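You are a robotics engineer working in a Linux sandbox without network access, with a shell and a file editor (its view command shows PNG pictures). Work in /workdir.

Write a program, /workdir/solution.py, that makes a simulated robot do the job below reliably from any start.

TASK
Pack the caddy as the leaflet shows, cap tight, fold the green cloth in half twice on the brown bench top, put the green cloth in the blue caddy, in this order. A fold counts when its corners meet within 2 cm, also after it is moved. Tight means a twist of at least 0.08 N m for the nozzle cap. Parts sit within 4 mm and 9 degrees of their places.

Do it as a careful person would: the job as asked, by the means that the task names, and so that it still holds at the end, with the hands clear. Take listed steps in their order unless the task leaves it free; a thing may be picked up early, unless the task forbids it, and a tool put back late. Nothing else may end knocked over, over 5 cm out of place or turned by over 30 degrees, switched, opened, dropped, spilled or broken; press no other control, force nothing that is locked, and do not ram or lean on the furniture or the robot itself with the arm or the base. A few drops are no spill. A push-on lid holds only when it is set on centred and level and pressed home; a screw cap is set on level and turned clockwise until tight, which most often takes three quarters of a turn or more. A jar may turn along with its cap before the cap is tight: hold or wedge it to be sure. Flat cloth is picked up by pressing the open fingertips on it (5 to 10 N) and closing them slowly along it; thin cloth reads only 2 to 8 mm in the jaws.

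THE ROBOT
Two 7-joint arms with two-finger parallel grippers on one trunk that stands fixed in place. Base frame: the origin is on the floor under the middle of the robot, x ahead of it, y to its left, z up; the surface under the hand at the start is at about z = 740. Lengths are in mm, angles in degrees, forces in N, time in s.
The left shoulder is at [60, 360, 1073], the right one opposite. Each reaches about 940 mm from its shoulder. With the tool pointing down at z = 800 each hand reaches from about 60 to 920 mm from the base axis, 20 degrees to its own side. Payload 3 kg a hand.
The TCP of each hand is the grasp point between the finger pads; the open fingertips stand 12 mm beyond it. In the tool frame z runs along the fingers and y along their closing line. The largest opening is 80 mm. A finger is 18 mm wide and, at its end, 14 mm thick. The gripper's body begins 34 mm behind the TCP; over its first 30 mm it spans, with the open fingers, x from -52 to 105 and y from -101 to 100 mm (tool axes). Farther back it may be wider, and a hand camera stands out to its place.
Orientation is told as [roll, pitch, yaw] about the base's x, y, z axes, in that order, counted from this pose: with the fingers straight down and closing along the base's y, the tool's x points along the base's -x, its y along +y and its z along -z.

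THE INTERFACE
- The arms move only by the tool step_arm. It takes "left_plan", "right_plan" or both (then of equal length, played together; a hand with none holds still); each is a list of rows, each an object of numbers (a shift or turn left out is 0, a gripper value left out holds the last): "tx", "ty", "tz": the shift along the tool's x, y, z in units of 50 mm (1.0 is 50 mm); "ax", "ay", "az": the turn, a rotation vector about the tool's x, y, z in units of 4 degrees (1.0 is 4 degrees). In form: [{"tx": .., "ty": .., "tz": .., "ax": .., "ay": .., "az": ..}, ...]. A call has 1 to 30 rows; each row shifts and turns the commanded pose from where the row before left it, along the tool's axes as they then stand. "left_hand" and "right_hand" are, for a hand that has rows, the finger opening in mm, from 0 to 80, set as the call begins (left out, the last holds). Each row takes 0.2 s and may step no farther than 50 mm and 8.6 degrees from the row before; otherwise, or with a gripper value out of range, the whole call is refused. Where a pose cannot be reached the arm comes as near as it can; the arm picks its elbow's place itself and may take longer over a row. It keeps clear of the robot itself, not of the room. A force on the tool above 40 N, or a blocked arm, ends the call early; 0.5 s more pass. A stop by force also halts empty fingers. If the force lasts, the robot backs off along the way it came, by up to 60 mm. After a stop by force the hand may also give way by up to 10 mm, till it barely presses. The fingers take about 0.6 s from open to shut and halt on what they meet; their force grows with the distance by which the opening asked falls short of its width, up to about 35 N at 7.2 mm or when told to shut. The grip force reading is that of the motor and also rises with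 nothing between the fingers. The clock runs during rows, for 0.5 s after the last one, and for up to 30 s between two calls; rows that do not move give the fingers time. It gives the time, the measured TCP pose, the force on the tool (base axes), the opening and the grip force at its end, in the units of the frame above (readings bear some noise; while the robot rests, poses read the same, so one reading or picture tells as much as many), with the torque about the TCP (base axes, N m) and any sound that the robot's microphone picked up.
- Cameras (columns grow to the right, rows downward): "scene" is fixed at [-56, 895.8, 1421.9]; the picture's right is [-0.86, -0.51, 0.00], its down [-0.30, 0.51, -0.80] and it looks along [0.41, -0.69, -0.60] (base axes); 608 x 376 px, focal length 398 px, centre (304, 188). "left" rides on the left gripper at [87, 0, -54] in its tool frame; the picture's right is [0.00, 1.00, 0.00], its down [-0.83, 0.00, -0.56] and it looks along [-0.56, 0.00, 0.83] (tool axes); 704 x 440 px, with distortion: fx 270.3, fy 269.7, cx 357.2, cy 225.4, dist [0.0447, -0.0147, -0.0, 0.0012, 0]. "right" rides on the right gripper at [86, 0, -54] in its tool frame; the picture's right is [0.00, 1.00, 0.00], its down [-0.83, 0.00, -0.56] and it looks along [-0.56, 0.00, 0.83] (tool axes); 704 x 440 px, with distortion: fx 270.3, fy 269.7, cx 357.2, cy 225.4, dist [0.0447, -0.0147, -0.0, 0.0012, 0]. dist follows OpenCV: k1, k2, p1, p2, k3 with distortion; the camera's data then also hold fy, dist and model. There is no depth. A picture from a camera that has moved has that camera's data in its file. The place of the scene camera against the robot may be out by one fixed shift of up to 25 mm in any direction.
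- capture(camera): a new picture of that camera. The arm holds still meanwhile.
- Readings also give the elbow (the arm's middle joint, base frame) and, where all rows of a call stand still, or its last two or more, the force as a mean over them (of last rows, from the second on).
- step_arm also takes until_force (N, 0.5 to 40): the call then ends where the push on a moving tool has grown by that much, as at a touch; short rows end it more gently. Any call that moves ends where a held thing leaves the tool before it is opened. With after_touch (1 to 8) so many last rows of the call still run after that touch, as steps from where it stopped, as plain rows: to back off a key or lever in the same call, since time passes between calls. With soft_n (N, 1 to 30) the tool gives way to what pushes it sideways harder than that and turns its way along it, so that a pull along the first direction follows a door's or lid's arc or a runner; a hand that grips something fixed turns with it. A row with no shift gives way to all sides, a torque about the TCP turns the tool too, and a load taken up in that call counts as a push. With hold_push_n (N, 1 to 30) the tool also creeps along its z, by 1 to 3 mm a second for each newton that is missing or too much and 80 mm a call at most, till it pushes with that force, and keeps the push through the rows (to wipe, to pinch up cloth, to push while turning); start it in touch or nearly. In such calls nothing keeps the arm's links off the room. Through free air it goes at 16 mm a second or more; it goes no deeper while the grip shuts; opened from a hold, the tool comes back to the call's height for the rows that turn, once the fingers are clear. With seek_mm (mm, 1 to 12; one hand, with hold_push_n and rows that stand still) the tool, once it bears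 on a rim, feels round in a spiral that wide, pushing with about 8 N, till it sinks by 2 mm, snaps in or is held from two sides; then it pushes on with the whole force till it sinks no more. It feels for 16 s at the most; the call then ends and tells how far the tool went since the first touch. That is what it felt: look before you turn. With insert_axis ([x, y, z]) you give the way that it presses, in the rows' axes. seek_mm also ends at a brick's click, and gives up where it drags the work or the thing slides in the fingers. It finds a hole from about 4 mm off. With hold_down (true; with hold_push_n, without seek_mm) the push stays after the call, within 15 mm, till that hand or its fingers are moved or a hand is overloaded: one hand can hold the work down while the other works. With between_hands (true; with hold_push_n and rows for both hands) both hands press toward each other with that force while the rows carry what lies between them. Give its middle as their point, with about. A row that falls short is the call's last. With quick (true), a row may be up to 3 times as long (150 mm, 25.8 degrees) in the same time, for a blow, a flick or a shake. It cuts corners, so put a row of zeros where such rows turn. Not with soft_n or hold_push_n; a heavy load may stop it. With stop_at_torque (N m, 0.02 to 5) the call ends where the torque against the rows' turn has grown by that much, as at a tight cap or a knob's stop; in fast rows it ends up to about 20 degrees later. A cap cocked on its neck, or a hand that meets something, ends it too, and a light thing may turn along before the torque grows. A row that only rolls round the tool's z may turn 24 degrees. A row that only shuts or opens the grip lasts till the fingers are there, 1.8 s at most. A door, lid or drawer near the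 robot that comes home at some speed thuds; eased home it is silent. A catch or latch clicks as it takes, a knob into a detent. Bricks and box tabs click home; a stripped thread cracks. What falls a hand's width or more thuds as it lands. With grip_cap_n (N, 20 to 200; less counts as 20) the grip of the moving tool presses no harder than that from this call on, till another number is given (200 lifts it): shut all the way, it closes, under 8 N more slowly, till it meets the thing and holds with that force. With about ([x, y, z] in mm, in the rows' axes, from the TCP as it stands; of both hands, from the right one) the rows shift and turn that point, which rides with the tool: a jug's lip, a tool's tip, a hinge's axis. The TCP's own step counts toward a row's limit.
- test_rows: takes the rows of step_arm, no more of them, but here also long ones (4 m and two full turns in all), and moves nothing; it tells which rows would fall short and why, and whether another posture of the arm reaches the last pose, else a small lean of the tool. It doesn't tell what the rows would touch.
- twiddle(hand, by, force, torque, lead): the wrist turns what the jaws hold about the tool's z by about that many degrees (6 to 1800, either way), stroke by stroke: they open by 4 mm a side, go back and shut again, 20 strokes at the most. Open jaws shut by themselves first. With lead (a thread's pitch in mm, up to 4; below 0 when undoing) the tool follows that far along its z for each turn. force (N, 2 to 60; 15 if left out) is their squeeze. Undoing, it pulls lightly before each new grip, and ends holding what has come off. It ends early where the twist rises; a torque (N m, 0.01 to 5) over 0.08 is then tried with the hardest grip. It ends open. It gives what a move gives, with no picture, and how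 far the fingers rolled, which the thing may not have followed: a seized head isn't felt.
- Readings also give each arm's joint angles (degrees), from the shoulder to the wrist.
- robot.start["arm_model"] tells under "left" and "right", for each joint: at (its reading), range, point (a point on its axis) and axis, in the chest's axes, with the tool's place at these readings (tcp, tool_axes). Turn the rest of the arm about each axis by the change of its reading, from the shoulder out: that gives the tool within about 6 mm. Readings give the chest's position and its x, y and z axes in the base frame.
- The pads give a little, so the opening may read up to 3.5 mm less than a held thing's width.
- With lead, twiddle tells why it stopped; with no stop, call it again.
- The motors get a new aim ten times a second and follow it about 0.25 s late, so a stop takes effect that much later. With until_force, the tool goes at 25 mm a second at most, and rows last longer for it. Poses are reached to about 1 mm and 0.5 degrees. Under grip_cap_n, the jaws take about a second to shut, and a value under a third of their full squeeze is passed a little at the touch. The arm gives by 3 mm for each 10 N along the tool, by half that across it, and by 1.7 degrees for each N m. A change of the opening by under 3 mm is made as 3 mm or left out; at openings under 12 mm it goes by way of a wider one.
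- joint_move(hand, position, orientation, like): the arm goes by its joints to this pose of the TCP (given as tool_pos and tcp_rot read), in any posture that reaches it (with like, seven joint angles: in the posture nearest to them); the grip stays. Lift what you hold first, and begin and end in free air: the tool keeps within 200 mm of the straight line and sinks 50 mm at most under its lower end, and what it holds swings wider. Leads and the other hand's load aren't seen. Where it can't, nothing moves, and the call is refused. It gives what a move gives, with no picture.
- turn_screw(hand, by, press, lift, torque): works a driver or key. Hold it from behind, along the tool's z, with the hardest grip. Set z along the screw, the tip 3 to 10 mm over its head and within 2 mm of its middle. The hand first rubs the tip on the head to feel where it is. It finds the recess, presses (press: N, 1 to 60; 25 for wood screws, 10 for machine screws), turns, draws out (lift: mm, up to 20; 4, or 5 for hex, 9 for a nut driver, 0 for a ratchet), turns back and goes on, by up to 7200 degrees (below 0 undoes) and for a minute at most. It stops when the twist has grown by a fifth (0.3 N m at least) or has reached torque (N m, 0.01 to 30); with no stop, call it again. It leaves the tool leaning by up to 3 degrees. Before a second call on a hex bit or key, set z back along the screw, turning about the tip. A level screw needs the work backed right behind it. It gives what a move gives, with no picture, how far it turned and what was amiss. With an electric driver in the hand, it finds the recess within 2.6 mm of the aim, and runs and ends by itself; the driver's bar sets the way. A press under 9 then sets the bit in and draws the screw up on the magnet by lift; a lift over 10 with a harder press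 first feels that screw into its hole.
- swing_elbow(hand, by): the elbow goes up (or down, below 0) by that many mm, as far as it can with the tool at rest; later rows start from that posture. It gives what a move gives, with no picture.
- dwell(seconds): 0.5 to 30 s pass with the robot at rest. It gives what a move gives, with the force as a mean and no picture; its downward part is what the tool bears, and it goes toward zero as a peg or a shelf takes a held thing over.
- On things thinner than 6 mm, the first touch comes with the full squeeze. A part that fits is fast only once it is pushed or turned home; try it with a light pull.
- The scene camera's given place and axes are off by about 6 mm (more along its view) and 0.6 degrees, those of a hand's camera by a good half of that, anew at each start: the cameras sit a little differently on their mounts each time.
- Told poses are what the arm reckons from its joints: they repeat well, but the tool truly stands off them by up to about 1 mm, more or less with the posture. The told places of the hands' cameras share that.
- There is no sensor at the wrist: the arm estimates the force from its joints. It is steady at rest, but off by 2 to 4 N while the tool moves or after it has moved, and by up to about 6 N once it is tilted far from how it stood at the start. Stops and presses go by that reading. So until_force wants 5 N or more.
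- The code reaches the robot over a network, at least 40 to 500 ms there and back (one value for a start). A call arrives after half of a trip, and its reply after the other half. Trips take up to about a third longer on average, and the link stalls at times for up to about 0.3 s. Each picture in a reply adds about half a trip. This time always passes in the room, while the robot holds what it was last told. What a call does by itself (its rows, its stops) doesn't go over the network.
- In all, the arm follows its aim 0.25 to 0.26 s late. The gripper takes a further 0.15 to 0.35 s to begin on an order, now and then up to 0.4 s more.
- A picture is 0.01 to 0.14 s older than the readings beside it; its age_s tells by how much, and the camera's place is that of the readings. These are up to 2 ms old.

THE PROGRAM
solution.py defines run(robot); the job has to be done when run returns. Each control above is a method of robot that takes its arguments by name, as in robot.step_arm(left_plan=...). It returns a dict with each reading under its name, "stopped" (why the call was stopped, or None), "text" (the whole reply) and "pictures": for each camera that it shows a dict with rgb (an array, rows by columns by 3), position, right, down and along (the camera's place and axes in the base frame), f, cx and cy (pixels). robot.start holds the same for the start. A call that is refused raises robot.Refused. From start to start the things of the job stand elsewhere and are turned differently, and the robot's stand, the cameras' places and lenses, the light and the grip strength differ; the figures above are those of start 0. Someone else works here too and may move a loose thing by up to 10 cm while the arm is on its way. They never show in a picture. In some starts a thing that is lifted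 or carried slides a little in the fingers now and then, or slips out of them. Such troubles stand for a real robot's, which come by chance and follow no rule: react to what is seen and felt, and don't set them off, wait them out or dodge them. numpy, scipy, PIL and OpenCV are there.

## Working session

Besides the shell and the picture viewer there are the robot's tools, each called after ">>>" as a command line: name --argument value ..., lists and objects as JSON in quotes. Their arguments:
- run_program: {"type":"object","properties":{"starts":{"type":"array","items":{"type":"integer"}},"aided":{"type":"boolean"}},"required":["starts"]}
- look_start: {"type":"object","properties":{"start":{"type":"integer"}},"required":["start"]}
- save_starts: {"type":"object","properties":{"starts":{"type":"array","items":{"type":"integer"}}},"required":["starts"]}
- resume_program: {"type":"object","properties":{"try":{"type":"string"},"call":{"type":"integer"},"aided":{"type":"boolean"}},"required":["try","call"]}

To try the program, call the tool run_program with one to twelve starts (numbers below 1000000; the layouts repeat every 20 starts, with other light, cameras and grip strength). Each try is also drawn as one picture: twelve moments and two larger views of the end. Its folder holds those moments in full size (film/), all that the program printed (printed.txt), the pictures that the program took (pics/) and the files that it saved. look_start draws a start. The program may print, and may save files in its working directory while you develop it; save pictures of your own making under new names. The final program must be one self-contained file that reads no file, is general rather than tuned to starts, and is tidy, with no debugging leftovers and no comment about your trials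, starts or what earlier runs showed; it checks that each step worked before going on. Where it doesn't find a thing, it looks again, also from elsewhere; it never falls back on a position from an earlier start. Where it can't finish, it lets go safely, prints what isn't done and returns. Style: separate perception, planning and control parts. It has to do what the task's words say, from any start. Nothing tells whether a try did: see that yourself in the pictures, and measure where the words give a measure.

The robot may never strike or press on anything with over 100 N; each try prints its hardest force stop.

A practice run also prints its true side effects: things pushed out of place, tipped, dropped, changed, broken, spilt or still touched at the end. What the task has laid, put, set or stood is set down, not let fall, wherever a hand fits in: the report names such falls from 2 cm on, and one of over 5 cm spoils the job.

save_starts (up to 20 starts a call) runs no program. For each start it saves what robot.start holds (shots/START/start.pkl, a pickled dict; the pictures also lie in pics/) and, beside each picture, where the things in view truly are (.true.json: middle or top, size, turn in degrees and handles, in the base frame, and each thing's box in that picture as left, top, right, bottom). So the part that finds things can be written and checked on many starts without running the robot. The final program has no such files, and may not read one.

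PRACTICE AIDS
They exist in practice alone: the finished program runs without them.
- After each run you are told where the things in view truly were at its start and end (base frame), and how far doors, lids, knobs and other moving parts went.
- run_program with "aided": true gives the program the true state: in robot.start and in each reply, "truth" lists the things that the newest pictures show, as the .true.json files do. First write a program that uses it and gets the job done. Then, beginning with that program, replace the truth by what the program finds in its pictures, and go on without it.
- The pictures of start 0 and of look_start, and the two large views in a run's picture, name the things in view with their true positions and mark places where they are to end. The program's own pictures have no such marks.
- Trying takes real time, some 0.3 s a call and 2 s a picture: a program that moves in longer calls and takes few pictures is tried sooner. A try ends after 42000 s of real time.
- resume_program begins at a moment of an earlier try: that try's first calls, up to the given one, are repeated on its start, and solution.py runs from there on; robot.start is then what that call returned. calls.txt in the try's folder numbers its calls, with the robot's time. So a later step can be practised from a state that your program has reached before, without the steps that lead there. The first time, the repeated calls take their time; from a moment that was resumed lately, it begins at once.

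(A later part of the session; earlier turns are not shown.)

View /workdir/dev/v.png

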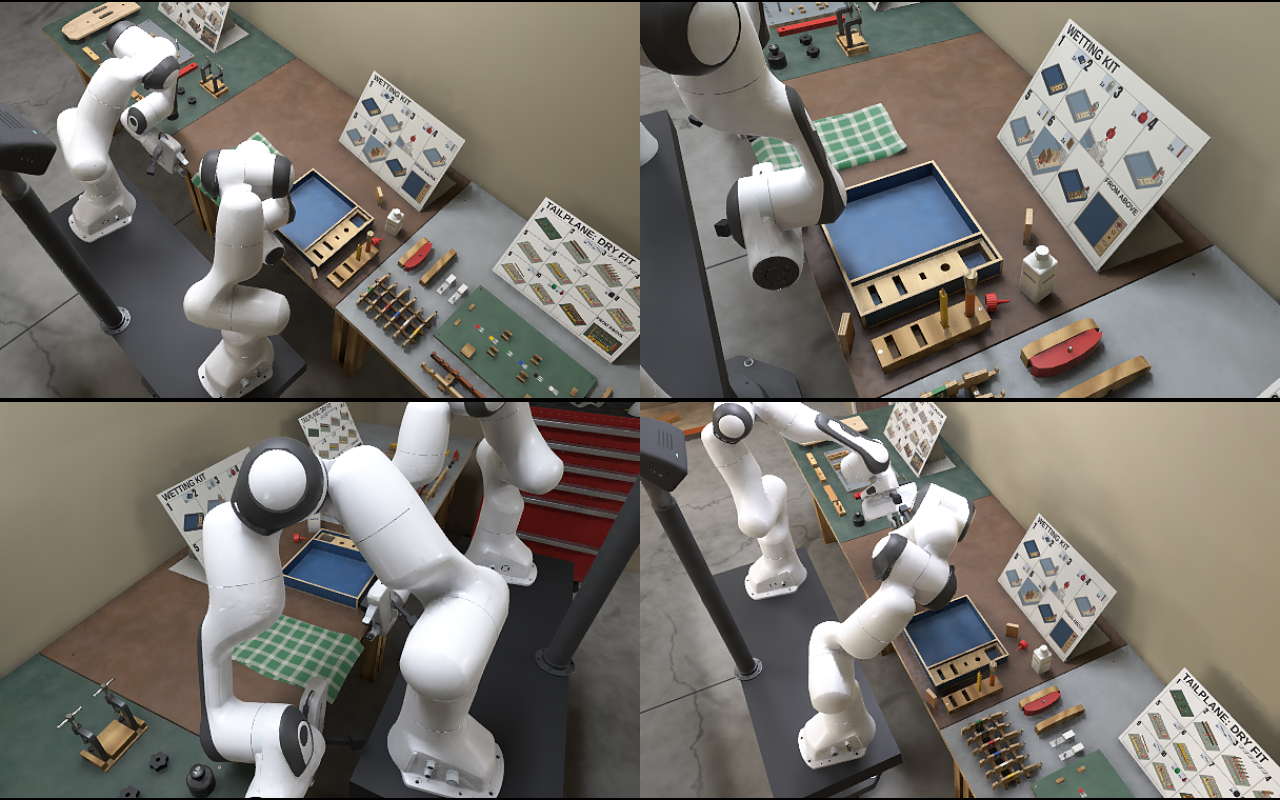

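```bash
cd /workdir; cat dev/lib1.py; cat dev/kin.py
```

```text
import numpy as np, cv2, pickle, os, re, time
from scipy.spatial.transform import Rotation as Rot
np.set_printoptions(precision=1,suppress=True,linewidth=200)
R0=np.diag([-1.,1,-1])
def rot(r,p,y): return Rot.from_euler('xyz',[r,p,y],degrees=True).as_matrix()@R0
def rpy(R): return Rot.from_matrix(R@R0).as_euler('xyz',degrees=True)
def turn(axis,deg): a=np.array(axis,float); return Rot.from_rotvec(a/np.linalg.norm(a)*np.radians(deg)).as_matrix()
def unit(v): v=np.array(v,float); return v/np.linalg.norm(v)
UP=np.array([0,0,1.])
H=('left','right')
def start_no():
    m=re.search(r'start(\d+)',os.getcwd()); return int(m.group(1)) if m else -1
class Bot:
    strict=True
    def __init__(s,robot):
        s.r=robot; s.last=robot.start; s.cmd={h:s.pose(h) for h in H}; s.t0=time.time()
    def pose(s,h): return np.array(s.last[h+'_tool_pos'],float), rot(*s.last[h+'_tcp_rot'])
    def rows(s,ways,step=45,turn=8):
        cur={h:s.cmd[h] for h in ways}; out={h:[] for h in ways}
        for k in range(len(next(iter(ways.values())))):
            n=1; rv={}
            for h in ways:
                p,R=cur[h]; q,Q=ways[h][k]; rv[h]=Rot.from_matrix(R.T@Q).as_rotvec()
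                n=int(max(n,np.ceil(np.linalg.norm(q-p)/step),np.ceil(np.degrees(np.linalg.norm(rv[h]))/turn)))
            for h in ways:
                p,R=cur[h]; q,Q=ways[h][k]; d=(q-p)/n; dR=Rot.from_rotvec(rv[h]/n).as_matrix()
                for i in range(n):
                    t=R.T@d/50; a=np.degrees(rv[h]/n)/4
                    out[h].append(dict(zip(('tx','ty','tz','ax','ay','az'),map(float,[*t,*a])))); R=R@dR
                cur[h]=(np.array(q,float),Q)
        return out,cur
    def move(s,ways,step=45,turn=8,grip=None,rest=0,**kw):
        rows,cur=s.rows(ways,step,turn)
        for h in rows: rows[h]+=[{}]*rest
        for i in range(0,len(next(iter(rows.values()))),30):
            a={h+'_plan':rows[h][i:i+30] for h in rows}
            if grip is not None: a.update({h+'_hand':grip for h in rows})
            s.last=s.r.step_arm(**a,**kw)
            if s.last['stopped']: break
        for h in rows:
            p=s.pose(h); err=p[0]-cur[h][0]
            s.cmd[h]=p if s.last['stopped'] or 'hold_push_n' in kw or np.linalg.norm(err)>4 else cur[h]
            s.show(h,err)
        if s.last['stopped']: print('   STOP',s.last['stopped'][:150])
        ex=[l for l in s.last['text'].split('\n') if not re.match(r'(left_|right_|time|chest|stopped|left joints|right joints)',l)]
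        ex=[l for l in ex if not l.startswith('stops so far')]
        if ex: print('   TXT',ex)
        if s.strict and ('out of reach' in s.last['text'] or (s.last['stopped'] and 'as much as was asked' not in s.last['stopped'] and 'stop_at_torque' not in kw)): raise SystemExit
        return s.last
    def go(s,h,p,R=None,**kw): return s.move({h:[(np.array(p,float),s.cmd[h][1] if R is None else R)]},**kw)
    def shift(s,hs,d,**kw): return s.move({h:[(s.cmd[h][0]+d,s.cmd[h][1])] for h in hs},**kw)
    def grip(s,hs,w,n=1,**kw): return s.move({h:[s.cmd[h]]*n for h in hs},grip=w,**kw)
    def sync(s,r):
        s.last=r; s.cmd={h:s.pose(h) for h in H}
        print('   TXT',[l for l in r['text'].split('\n') if not re.match(r'(left_|right_|time|chest|left joints|right joints)',l)])
    def show(s,h,err=None):
        l=s.last
        print('t',l['time'],'(%d)'%(time.time()-s.t0),h[0],l[h+'_tool_pos'],l[h+'_tcp_rot'],'e',err,'F',l[h+'_ft_force'],'w',l[h+'_grip_width'],l[h+'_finger_force'],'q',np.round(l[h+'_joint angles']).astype(int))
    def snap(s,cam,name):
        r=s.r.capture(camera=cam)
        pic=r['pictures'][cam]
        pickle.dump(dict(pic=pic,truth=r.get('truth'),last={k:v for k,v in s.last.items() if k!='pictures'}),open(name+'.pkl','wb'))
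        cv2.imwrite(name+'.png',pic['rgb'][...,::-1]); return r
def find(truth,name):
    if isinstance(truth,dict): truth=truth.get('things',truth)
    return [t for t in truth if t['name']==name]
CAM=np.array([[0,1,0],[-.8285,0,-.56],[-.56,0,.8285]]).T
def look_at(cam,target):
    cam=np.array(cam,float); a=unit(np.array(target,float)-cam)
    r=unit(np.cross(UP,a)); d=np.cross(a,r)
    u,_,v=np.linalg.svd(np.array([r,d,a]).T@CAM.T); R=u@v
    return cam-R@np.array([87,0,-54.]),R
def cloth(r,tag=''):
    t=find(r['truth'],'green cloth')
    if not t: return None
    t=t[0]; c=np.array(t['own_corners'])
    print('CLOTH',tag,c.astype(int).tolist(),'top',t['top_z'],'open',t['lies_open'],'outline',np.array(t['corners'])[:,:2].astype(int).tolist())
    return c
_log=open('log.txt','a',buffering=1)
import builtins
def print(*a,**k): builtins.print(*a,file=_log,**k)
def press(b,hs,F):
    """press the open fingertips on the cloth in small steps"""
    f0={h:np.array(b.last[h+'_ft_force']) for h in hs}; t0={h:np.array(b.last[h+'_wrist_torque']) for h in hs}
    for i in range(10):
        f={h:b.last[h+'_ft_force'][2]-f0[h][2] for h in hs}
        print('   press',{h:(round(f[h],1),np.round(np.array(b.last[h+'_wrist_torque'])-t0[h],2).tolist(),round(b.cmd[h][0][2],1)) for h in hs})
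        if all(f[h]>F-1.5 for h in hs): break
        b.move({h:[(b.cmd[h][0]-UP*(0 if f[h]>F-1.5 else np.clip((F-f[h])/7,0.4,1.2)),b.cmd[h][1])] for h in hs},rest=1)
def rodrigues(a,t):
    K=np.array([[0,-a[2],a[1]],[a[2],0,-a[0]],[-a[1],a[0],0]])
    return np.eye(3)+np.sin(t)*K+(1-np.cos(t))*K@K
class Arm:
    def __init__(s,start,h):
        m=start['arm_model'][h]; C=np.array(start['chest axes']).T; o=np.array(start['chest position'])
        s.at=np.array(m['at']); s.lo,s.hi=np.array(m['range']).T
        s.point=np.array(m['point'])@C.T+o; s.axis=np.array([unit(a) for a in m['axis']])@C.T
        s.tcp=C@m['tcp']+o; s.R=C@np.array(m['tool_axes']).T
    def chain(s,q):
        R=np.eye(3); t=np.zeros(3); pts=[]; axs=[]
        for p,a,d in zip(s.point,s.axis,np.radians(q-s.at)):
            pts.append(R@p+t); axs.append(R@a); Q=rodrigues(a,d); t=R@(p-Q@p)+t; R=R@Q
        return R@s.tcp+t,R@s.R,np.array(pts),np.array(axs)
    def ik(s,p,R,q,free=(0,1,2,3,4,5,6),n=60):
        q=np.array(q,float); free=list(free)
        for _ in range(n):
            c,Q,pts,axs=s.chain(q); e=np.r_[(p-c)/300,Rot.from_matrix(R@Q.T).as_rotvec()]
            if np.abs(e).max()<1e-3: return q
            J=np.vstack([np.cross(axs,c-pts).T/300,axs.T])[:,free]
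            d=np.degrees(J.T@np.linalg.solve(J@J.T+1e-3*np.eye(6),e)); q[free]+=d*min(1,25/np.abs(d).max()); q=np.clip(q,s.lo,s.hi)
```

```bash
cd /workdir; cat dev/lib2.py dev/lib3.py dev/e25.py; cat dev/geo.py; cat dev/mont2.py
```

```text
def tool(yaw,tilt=0,roll=0):
    """tilt about the closing line (positive: leans toward its camera's side); roll: lean toward tool +y"""
    R=rot(0,0,yaw); R=turn(R[:,1],-tilt)@R; return turn(R[:,0],roll)@R
def yaw_to(b,h,p,yaw,tilt=0):
    y0,t0=b.yaw[h],b.tilt[h]; p0=b.cmd[h][0]; b.yaw[h]=yaw; b.tilt[h]=tilt
    return [(p0+(p-p0)*k/6,tool(y0+(yaw-y0)*k/6,t0+(tilt-t0)*k/6)) for k in range(1,7)]
def fly(b,h,p,yaw=None,tilt=None,**kw):
    return b.move({h:yaw_to(b,h,np.array(p,float),b.yaw[h] if yaw is None else yaw,b.tilt[h] if tilt is None else tilt)},**kw)
def touch(b,hs):
    for h in hs: b.go(h,b.cmd[h][0]-UP*25,step=1.5,until_force=5)
def pinch(b,spots,tag,op=40,F=7,z0=762,shut=0,**kw):
    hs=list(spots)
    b.move({h:yaw_to(b,h,np.array([*spots[h][0][:2],850.]),*spots[h][1:]) for h in hs},grip=op)
    b.move({h:[(np.array([*spots[h][0][:2],z]),b.cmd[h][1]) for z in (z0+20,z0)] for h in hs})
    touch(b,hs)
    b.grip(hs,shut,n=4,hold_push_n=F,**kw)
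    print('PINCH',tag,[b.last[h+'_grip_width'] for h in hs])
    for k in range(2):
        bad=[h for h in hs if b.last[h+'_grip_width']<1]
        if not bad: break
        b.snap(bad[0],tag+'miss%d'%k); b.shift(bad,UP*12); b.grip(bad,op+10,n=2); touch(b,bad); b.grip(bad,shut,n=4,hold_push_n=F,**kw)
        print('PINCH again',[b.last[h+'_grip_width'] for h in hs])
def pair(b,poses,**kw):
    d=b.cmd['left'][0]-b.cmd['right'][0]; W=np.linalg.norm(d[:2]); a0=np.degrees(np.arctan2(d[1],d[0]))
    p0=b.cmd['right'][0]; ways={h:[] for h in H}; R={h:b.cmd[h][1] for h in H}; ap=a0
    for p,a in poses:
        p=np.array(p,float); n=int(max(1,np.ceil(abs(a-ap)/5)))
        for k in range(1,n+1):
            q=p0+(p-p0)*k/n; ak=ap+(a-ap)*k/n; T=turn(UP,ak-a0)
            ways['right'].append((q,T@R['right'])); ways['left'].append((q+turn(UP,ak)@[W,0,0],T@R['left']))
        p0,ap=p,a
    for h in H: b.yaw[h]+=ap-a0
    b.move(ways,**kw)
def heading(b):
    d=b.cmd['left'][0]-b.cmd['right'][0]; return np.degrees(np.arctan2(d[1],d[0]))
def dirv(a): return np.array([np.cos(np.radians(a)),np.sin(np.radians(a)),0])
def ang(v): return np.degrees(np.arctan2(v[1],v[0]))
def mirror(P,Q):
    P=np.array(P)[:,:2]; Q=np.array(Q)[:,:2]; o=(P.mean(0)+Q.mean(0))/2
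    zp=(P-o)@[1,1j]; zq=(Q-o)@[1,1j]; a=np.angle((zp*zq).sum())/2; n=np.array([-np.sin(a),np.cos(a),0])
    return np.array([*o,741]),n*np.sign(n[:2]@(Q-P).mean(0))
def spread(c): return round(np.linalg.norm(c[:,None]-c[None],axis=2).max(),1)
def see(b,tag,cams=('right',)):
    for c in cams: r=b.snap(c,tag+c[0])
    b.truth=r['truth']; return cloth(r,tag)
def state(b,tag):
    t=find(b.last['truth'],'green cloth')
    if not t: print('ST',tag,'unseen'); return
    c=np.array(t[0]['own_corners']); print('ST',tag,c.astype(int).tolist(),'spread',spread(c),'w',[b.last[h+'_grip_width'] for h in H]); return c
def adopt(b):
    """yaw and tilt of the hands as they stand"""
    b.yaw={};b.tilt={}
    for h in H:
        R=b.cmd[h][1]; y=ang(R[:,1])-90; p=b.cmd[h][0]; az=ang(p-[60,360 if h=='left' else -360,0]); mid=az+(-45 if h=='left' else 45)
        b.yaw[h]=(y-mid+180)%360-180+mid; b.tilt[h]=np.degrees(np.arcsin(-R[2,0]))
def lay(b,hs,out,L,end,lean=8,zend=25,floor=740,drag=10,step=20):
    """hanging cloth of length L below the TCP; the first hand ends at end"""
    end=np.array([*end[:2],0.]); ax=np.cross(UP,out); start=end-out*(L-15+drag)
    off={h:(b.cmd[h][0]-b.cmd[hs[0]][0])*[1,1,0] for h in hs}; R={h:b.cmd[h][1] for h in hs}
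    pts=[(-25,L+22,0),(15,L-8,0),(L*.5+drag/2,L*.5+8,lean/2),(L-42+drag,zend+22,lean),(L-15+drag,zend,lean)]
    b.move({h:[(start+out*s+UP*(floor+z)+off[h],turn(ax,t)@R[h]) for s,z,t in pts] for h in hs},step=step)
    return R
def letgo(b,hs,out,R,op=60):
    b.grip(hs,op,n=2)
    b.move({h:[(b.cmd[h][0]+out*5+UP*30,b.cmd[h][1]),(b.cmd[h][0]+out*5+UP*110,R[h])] for h in hs})
def edge_pose(psi,p,s):
    z=dirv(psi)*np.cos(np.radians(p))-UP*np.sin(np.radians(p)); y=s*(dirv(psi)*np.sin(np.radians(p))+UP*np.cos(np.radians(p)))
    return np.array([np.cross(y,z),y,z]).T
def outline(b):
    t=find(b.last['truth'],'green cloth')[0]; return np.array(t['corners'])
def lean(yaw,x=0,y=0):
    """tool at this yaw whose wrist leans toward +x and +y by these angles"""
    return turn([0,1,0],x)@turn([-1,0,0],y)@rot(0,0,yaw)
def P(*a): return np.array(a,float)
def posture(b,h,p,R,d=0):
    """joint move to the pose, with the arm's plane turned by d from the wrist's bearing"""
    a=b.arm[h]; p=np.array(p,float); az=ang(p-210*R[:,2]-a.point[0]); q0=np.array(b.last[h+'_joint angles']); best=None
    for q5 in (0,80,-80):
        for q7 in (-140,-50,50):
            q=a.ik(p,R,[az+d,20,-d,125,q5,45,q7],free=range(1,7))
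            if q is None: continue
            c=abs(q[2]+d)+abs(q[4])*.3-np.minimum(q-a.lo,a.hi-q).min()
            if best is None or c<best[0]: best=c,q
    q=best[1]; r=b.r.joint_move(hand=h,position=p.tolist(),orientation=rpy(R).tolist(),like=q.tolist())
    b.last=r; b.cmd[h]=b.pose(h); print('like',q.round().astype(int)); b.show(h,b.cmd[h][0]-p)
def drag(b,s,yaw,e,T=0,op=60,h='right'):
    b.move({h:[(P(s[0],s[1],830),tool(yaw)),(P(s[0],s[1],768),tool(yaw))]},grip=op)
    touch(b,[h]); z=b.cmd[h][0][2]
    b.move({h:[b.cmd[h]]*2+[(P(*(s+(e-s)*k/4)[:2],z),tool(yaw+T*k/4)) for k in range(1,5)]},step=14,hold_push_n=6)
    b.shift([h],UP*80)
def clamp(b,K,edge,tag,z=749,deep=15,roll=45):
    R=lean(-5,0,-roll); x=edge-16
    b.move({'right':[(P(x,K-50,830),R),(P(x,K-50,z-5),R)]},grip=72)
    see(b,tag+'0')
    b.move({'right':[(P(x,K+deep,z-5),R),(P(x,K+deep,z),R)]},step=20); b.grip(['right'],0,n=4)
    print('CLAMP',b.last['right_grip_width']); return see(b,tag+'1')
SG={'right':1,'left':-1}
LAY=[(420,-60),(570,-110),(570,-110),(520,-110),(470,-160),(520,-160),(520,-60),(470,-210),(520,-110),(520,-210),(570,-210),(570,-210),(470,-110),(570,-160),(620,-160),(570,-60),(470,-110),(520,-210),(470,-110),(520,-160)]
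def slerp(R,Q,t): return R@Rot.from_rotvec(Rot.from_matrix(R.T@Q).as_rotvec()*t).as_matrix()
def flat(v): return np.array(v,float)*[1,1,0]
def unroll(c,edge):
    c=np.array(c,float); 
    if c[2]<738: c[0]=edge-np.hypot(edge-c[0],741-c[2])
    return flat(c)
def settle(b,h,p,R,seed,d=None):
    a=b.arm[h]; seed=list(seed)
    if d is not None: seed[0]=ang(p-210*R[:,2]-a.point[0])+d; seed[2]=-d
    q=a.ik(p,R,seed,free=range(0 if d is None else 1,7),n=200)
    b.last=b.r.joint_move(hand=h,position=p.tolist(),orientation=rpy(R).tolist(),like=q.tolist()); b.cmd[h]=b.pose(h); print('like',q.round().astype(int)); b.show(h,b.cmd[h][0]-p)
def slide(b,s,e,T,via=None):
    v=flat(s)-[60,-360,0]; r=np.linalg.norm(v); az=ang(v); t=float(np.clip((r-750)*.35,0,32)); y0=az+(180 if T<-45 else 0)
    if t==0: y0=-T
    R=lambda k: tool(y0+T*k,(-t if T<-45 else min(t,20))*max(0,1-k*1.5))
    if np.linalg.norm(flat(b.cmd['right'][0]-s))>80 or abs(T)>45: posture(b,'right',P(s[0],s[1],850),R(0),-15)
    b.move({'right':[(P(s[0],s[1],800),R(0)),(P(s[0],s[1],766),R(0))]},grip=72)
    touch(b,['right']); z=b.cmd['right'][0][2]; m=e if via is None else via
    b.move({'right':[b.cmd['right']]*2+[(P(*(s+(m-s)*k/6)[:2],z),R(k/6)) for k in range(1,7)]+([] if via is None else [(P(e[0],e[1],z),R(1))])},step=16,hold_push_n=6)
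    b.shift(['right'],UP*80)
def to_edge(b,get,edge,yl,tag,over=28,tries=2):
    for k in range(tries+1):
        r,l=get(); W=np.linalg.norm(l-r); T=(90-ang(l-r)+180)%360-180; u=unit(l-r)
        print('EDGE',tag,r-[edge,0,0],l-[edge,yl,0],round(T,1))
        if max(abs(r[0]-edge+over),abs(l[0]-edge+over))<7 and abs(l[1]-yl)<25: return
        if k==tries: return
        if abs(l[1]-yl)<20 and abs(T)<10: yl=l[1]
        inw=np.cross(u,UP); ins=over+(22 if abs(T)<45 else 40); a=W/2 if edge>260 else 55; e=P(edge-over+ins,yl-W+a,0)
        slide(b,r+u*a+inw*ins,e,T,e+[70,0,0] if abs(T)>45 else None); see(b,tag+str(k))
def clamp2(b,r,l,edge,tag,z=747,deep=22,p=20):
    y={'right':r[1],'left':l[1]}; R={h:edge_pose(82*SG[h],p,SG[h]) for h in H}; x=edge-16
    settle(b,'right',P(max(x,330),y['right']-70,870),R['right'],[42,20,5,135,130,40,-69],0)
    settle(b,'left',P(max(x,380),max(y['left']+70,480),880),R['left'],[38,6,-75,151,50,66,-67])
    b.move({h:[(P(x,y[h]-SG[h]*50,842),R[h]),(P(x,y[h]-SG[h]*40,z),R[h])] for h in H},grip=72)
    b.move({h:[(P(x,y[h]+SG[h]*deep,z),R[h])] for h in H},step=20); see(b,tag+'0',H); b.grip(H,0,n=4)
    print('CLAMP',[b.last[h+'_grip_width'] for h in H]); see(b,tag+'1',H)
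    return R
def peel(b,R,R1,spread=0):
    p0={h:b.cmd[h][0] for h in H}
    b.move({h:[(p0[h]+[dx,-SG[h]*spread*k,dz],slerp(R[h],R1[h],k)) for dx,dz,k in [(0,82,0),(30,102,.5),(70,112,1),(105,115,1)]] for h in H},step=20)
SH={'left':P(60,360,0),'right':P(60,-360,0)}
def park(b,h): posture(b,h,P(480,560,1000) if h=='left' else P(480,-120,1000),tool(0))
def spin(b,s,e,T,y0,over=0):
    h='left' if min(np.linalg.norm(flat(v)-SH['left']) for v in (s,e))>=420 else 'right'
    o='left' if h=='right' else 'right'
    if b.cmd[o][0][2]<990: park(b,o)
    mid=ang(s-SH[h])+(-45 if h=='left' else 45); y0=(y0+T/2-mid+90)%180-90+mid-T/2
    posture(b,h,P(s[0],s[1],820),tool(y0),-15 if h=='right' else 0)
    b.move({h:[(P(s[0],s[1],764),tool(y0))]},grip=76)
    touch(b,[h]); z=b.cmd[h][0][2]; m=P(min(s[0],e[0]+55),e[1],0); To=T+np.sign(T)*over
    b.move({h:[b.cmd[h]]*2+[(P(*(s+(m-s)*k/6)[:2],z),tool(y0+To*k/6)) for k in range(1,7)]+[(P(e[0],e[1],z),tool(y0+T))]},step=14,hold_push_n=6)
    b.shift([h],UP*110); return h
def fold(b,R,getfar,tag,back,rise):
    R1={h:tool(-90*SG[h],-45) for h in H}; p0={h:b.cmd[h][0] for h in H}
    b.move({h:[(p0[h]+[dx,-SG[h]*5*k,dz],slerp(R[h],R1[h],k)) for dx,dz,k in [(0,rise,0),(25,rise+8,.5),(55,115,1),(85,110,1)]] for h in H},step=20)
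    see(b,tag+'0',['left']); far,u=getfar()
    p0={h:b.cmd[h][0] for h in H}; inw=np.cross(u,UP); th=ang(u)-90; W=p0['left'][1]-p0['right'][1]
    p1={h:far-u*(15+W*(h=='right'))-inw*back+UP*765 for h in H}; R1={h:tool(-90*SG[h]+th,-45) for h in H}
    b.move({h:[(flat(p0[h]+(p1[h]-p0[h])*s)+UP*(p1[h][2]+(p0[h][2]-p1[h][2])*z),R1[h]) for s,z in [(.3,.75),(.7,.27),(1,0)]] for h in H},step=20,rest=1)
    see(b,tag+'1',['left']); b.grip(H,18,n=2); state(b,'open')
    b.move({h:[(b.cmd[h][0]+inw*55,R1[h]),(b.cmd[h][0]+inw*60+UP*30,R1[h]),(b.cmd[h][0]+UP*110,R1[h])] for h in H},step=15)
    return see(b,tag+'3',['left'])
def run(robot):
    b=Bot(robot); adopt(b); n=start_no()//20; b.arm={h:Arm(robot.start,h) for h in H}
    cx,cy=LAY[start_no()%20]
    edge=cx-175; ymin=455 if edge<270 else 345 if edge<320 else 260; yl=max(cy+440,ymin)
    own=lambda: np.array(find(b.last['truth'],'green cloth')[0]['own_corners'])
    near=lambda g: unroll(outline(b)[np.argmin(np.linalg.norm(flat(outline(b))-g,axis=1))],edge)
    if STAGE<1:
        A,B,C,D=cloth(robot.start)
        o=(A+B+C+D)/4; u=unit(A+D-B-C); th=ang(u); hw=np.linalg.norm(A+D-B-C)/4; S=20; o=o+np.cross(UP,u)*[0,3,6][n%3]
        pinch(b,{'right':(o-u*(hw-S),th),'left':(o+u*(hw-S),th)},'a0',50,8)
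        yk=cy+200; xa=max(590,edge+285); p=b.cmd['right'][0]; a=heading(b); L=202
        pair(b,[([p[0],p[1],740+L+25],a),([xa-232,yk+20,740+L+25],90)],step=30,rest=2)
        out=P(1,0,0); R=lay(b,H[::-1],out,L,[xa-10,yk+20]); letgo(b,H,out,R)
        A,B,C,D=see(b,'a2'); print('FOLD1',B-C,A-D)
    if STAGE<2:
        A,B,C,D=map(flat,own()); u=unit(A+D-B-C); s=(A+B+C+D)/4+np.cross(u,UP)*100; T=-ang(u); off=25 if edge<270 else 0
        h=spin(b,s-u*off,P(edge-28+160-off,yl-100,0),T,ang(u)-90*(n%2),5); see(b,'b',[h])
    if STAGE<3:
        A,B,C,D=own(); K=unroll((B+C)/2,edge); E=near(K-[0,198,0]); print('EDGE',E-[edge,0,0],K-[edge,yl,0],flat(A+D)/2-K)
        def far():
            A,B,C,D=own(); K2=flat(A+D)/2; E2=near(K2-[0,198,0]); print('far',K2,E2); return K2,unit(K2-E2)
        R=clamp2(b,E,K,edge,'c'); c=fold(b,R,far,'d',[40,50,32][n%3],[85,110][n%2]); print('FOLD2',spread(c),(c-c[3])[:,:2].round().tolist())
    if spread(own())>30: return
    if STAGE<4:
        K=flat(own().mean(0)); N=near(K-[160,0,0]); u=unit(K-N); W=np.linalg.norm(K-N); inw=np.cross(u,UP); s=(K+N)/2+inw*100
        h=spin(b,s,P(edge-28+100,max(cy+400,ymin)-W/2,0),90-ang(u),ang(u),3); see(b,'e',[h])
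    K=unroll(own().mean(0),edge); N=near(K-[0,160,0]); print('EDGE',N-[edge,0,0],K-[edge,yl,0],'spread',spread(own()))
    R=clamp2(b,N,K,edge,'f',z=749); print('spread',spread(own()))
    W=b.cmd['left'][0][1]-b.cmd['right'][0][1]+8; L=190
    R1={'right':tool(-90,-45),'left':tool(90,-45)}; R2={'right':tool(-90,-32),'left':tool(90,-45)}; p0={h:b.cmd[h][0] for h in H}
    b.move({h:[(p0[h]+[dx,-SG[h]*4*k,dz],slerp(R[h],R1[h],k)) for dx,dz,k in [(0,82,0),(30,110,.5),(70,160,1),(110,245,1)]] for h in H},step=22)
    yr=cy+47-W/2
    way=lambda pts:{h:[(P(cx+x,yr+W*(h=='left'),z),R2[h]) for x,z in pts] for h in H}
    b.move(way([(95,782+L+25)]),step=25,rest=2); see(b,'g0',['scene','left'])
    b.move(way([(108,746+L+15),(85,746+L-10),(25,860),(-30,802),(-55,778)]),step=20,rest=1)
    see(b,'g1',['left']); b.grip(['right'],18,n=2); b.grip(['left'],18,n=2)
    b.move(way([(-95,778),(-100,810),(-40,900)]),step=15)
    c=see(b,'g2',['left']); print('FINAL',spread(c),(c-[cx,cy+35,0]).tolist())
import numpy as np,cv2,pickle
from scipy.spatial.transform import Rotation as Rot
def proj(pic,P):
    P=np.asarray(P,float); d=P-np.array(pic['position']); z=d@np.array(pic['along'])
    x=d@np.array(pic['right'])/z; y=d@np.array(pic['down'])/z
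    k1,k2,p1,p2,k3=pic.get('dist',[0]*5); r=x*x+y*y; g=1+k1*r+k2*r*r+k3*r**3
    return np.stack([pic['cx']+pic['f']*(x*g+2*p1*x*y+p2*(r+2*x*x)),pic['cy']+pic.get('fy',pic['f'])*(y*g+p1*(r+2*y*y)+2*p2*x*y)],-1)
def ortho(pic,o,u,v,ur,vr,s,grid=10):
    U=np.arange(ur[0],ur[1],1/s); V=np.arange(vr[1],vr[0],-1/s)
    P=np.array(o,float)+U[None,:,None]*np.array(u,float)+V[:,None,None]*np.array(v,float)
    m=proj(pic,P).astype(np.float32); im=cv2.remap(pic['rgb'][...,::-1],m[...,0],m[...,1],cv2.INTER_CUBIC)
    if grid:
        for a in range(int(np.ceil(ur[0]/grid))*grid,int(ur[1]),grid):
            for b in range(int(np.ceil(vr[0]/grid))*grid,int(vr[1]),grid):
                c=(int((a-ur[0])*s),int((vr[1]-b)*s)); cv2.circle(im,c,2 if a%(5*grid)==0 and b%(5*grid)==0 else 1,(0,0,255) if a%(5*grid)==0 or b%(5*grid)==0 else (0,255,0),-1)
        for a in range(int(np.ceil(ur[0]/grid/5))*grid*5,int(ur[1]),grid*5): cv2.putText(im,str(a),(int((a-ur[0])*s),12),0,.45,(0,255,255),1)
        for b in range(int(np.ceil(vr[0]/grid/5))*grid*5,int(vr[1]),grid*5): cv2.putText(im,str(b),(0,int((vr[1]-b)*s)),0,.45,(0,255,255),1)
    return im
def load(f): return pickle.load(open(f,'rb'))
import sys,cv2,numpy as np,glob,os
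# mont2.py cols scale crop(x0,x1,y0,y1 or -) globs...
cols=int(sys.argv[1]); sc=float(sys.argv[2]); ims=[]
for g in sys.argv[4:]:
    for f in sorted(glob.glob('/workdir/runs/'+g+'.png')):
        im=cv2.imread(f)
        if im.shape[:2]==(440,704): im=im[::-1,::-1]
        if sys.argv[3]!='-': a=list(map(int,sys.argv[3].split(','))); im=im[a[2]:a[3],a[0]:a[1]]
        im=cv2.resize(im,None,fx=sc,fy=sc,interpolation=cv2.INTER_AREA if sc<1 else cv2.INTER_CUBIC)
        if ims: im=cv2.resize(im,ims[0].shape[1::-1])
        cv2.putText(im,f.split('start')[-1][:-4],(4,16),0,0.55,(0,255,255),2); ims.append(im)
while len(ims)%cols: ims.append(np.zeros_like(ims[0]))
cv2.imwrite('/workdir/dev/v.png',np.vstack([np.hstack(ims[i:i+cols]) for i in range(0,len(ims),cols)]))
```

```bash
cd /workdir; ls runs | tail -30; ls shots/0 shots/0/pics
```

```text
022_start40
023_start0
023_start25
023_start35
023_start5
024_start0
024_start20
024_start25
024_start5
025_start0
025_start25
025_start7
026_start14
027_start0
027_start15
027_start5
027_start7
028_start15
028_start25
028_start27
028_start45
028_start5
028_start54
029_start54
030_start114
030_start25
030_start5
030_start55
030_start67
030_start92
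shots/0:
pics
start.pkl

shots/0/pics:
000_left.json
000_left.png
000_left.true.json
000_right.json
000_right.png
000_right.true.json
000_scene.json
000_scene.png
000_scene.true.json
```

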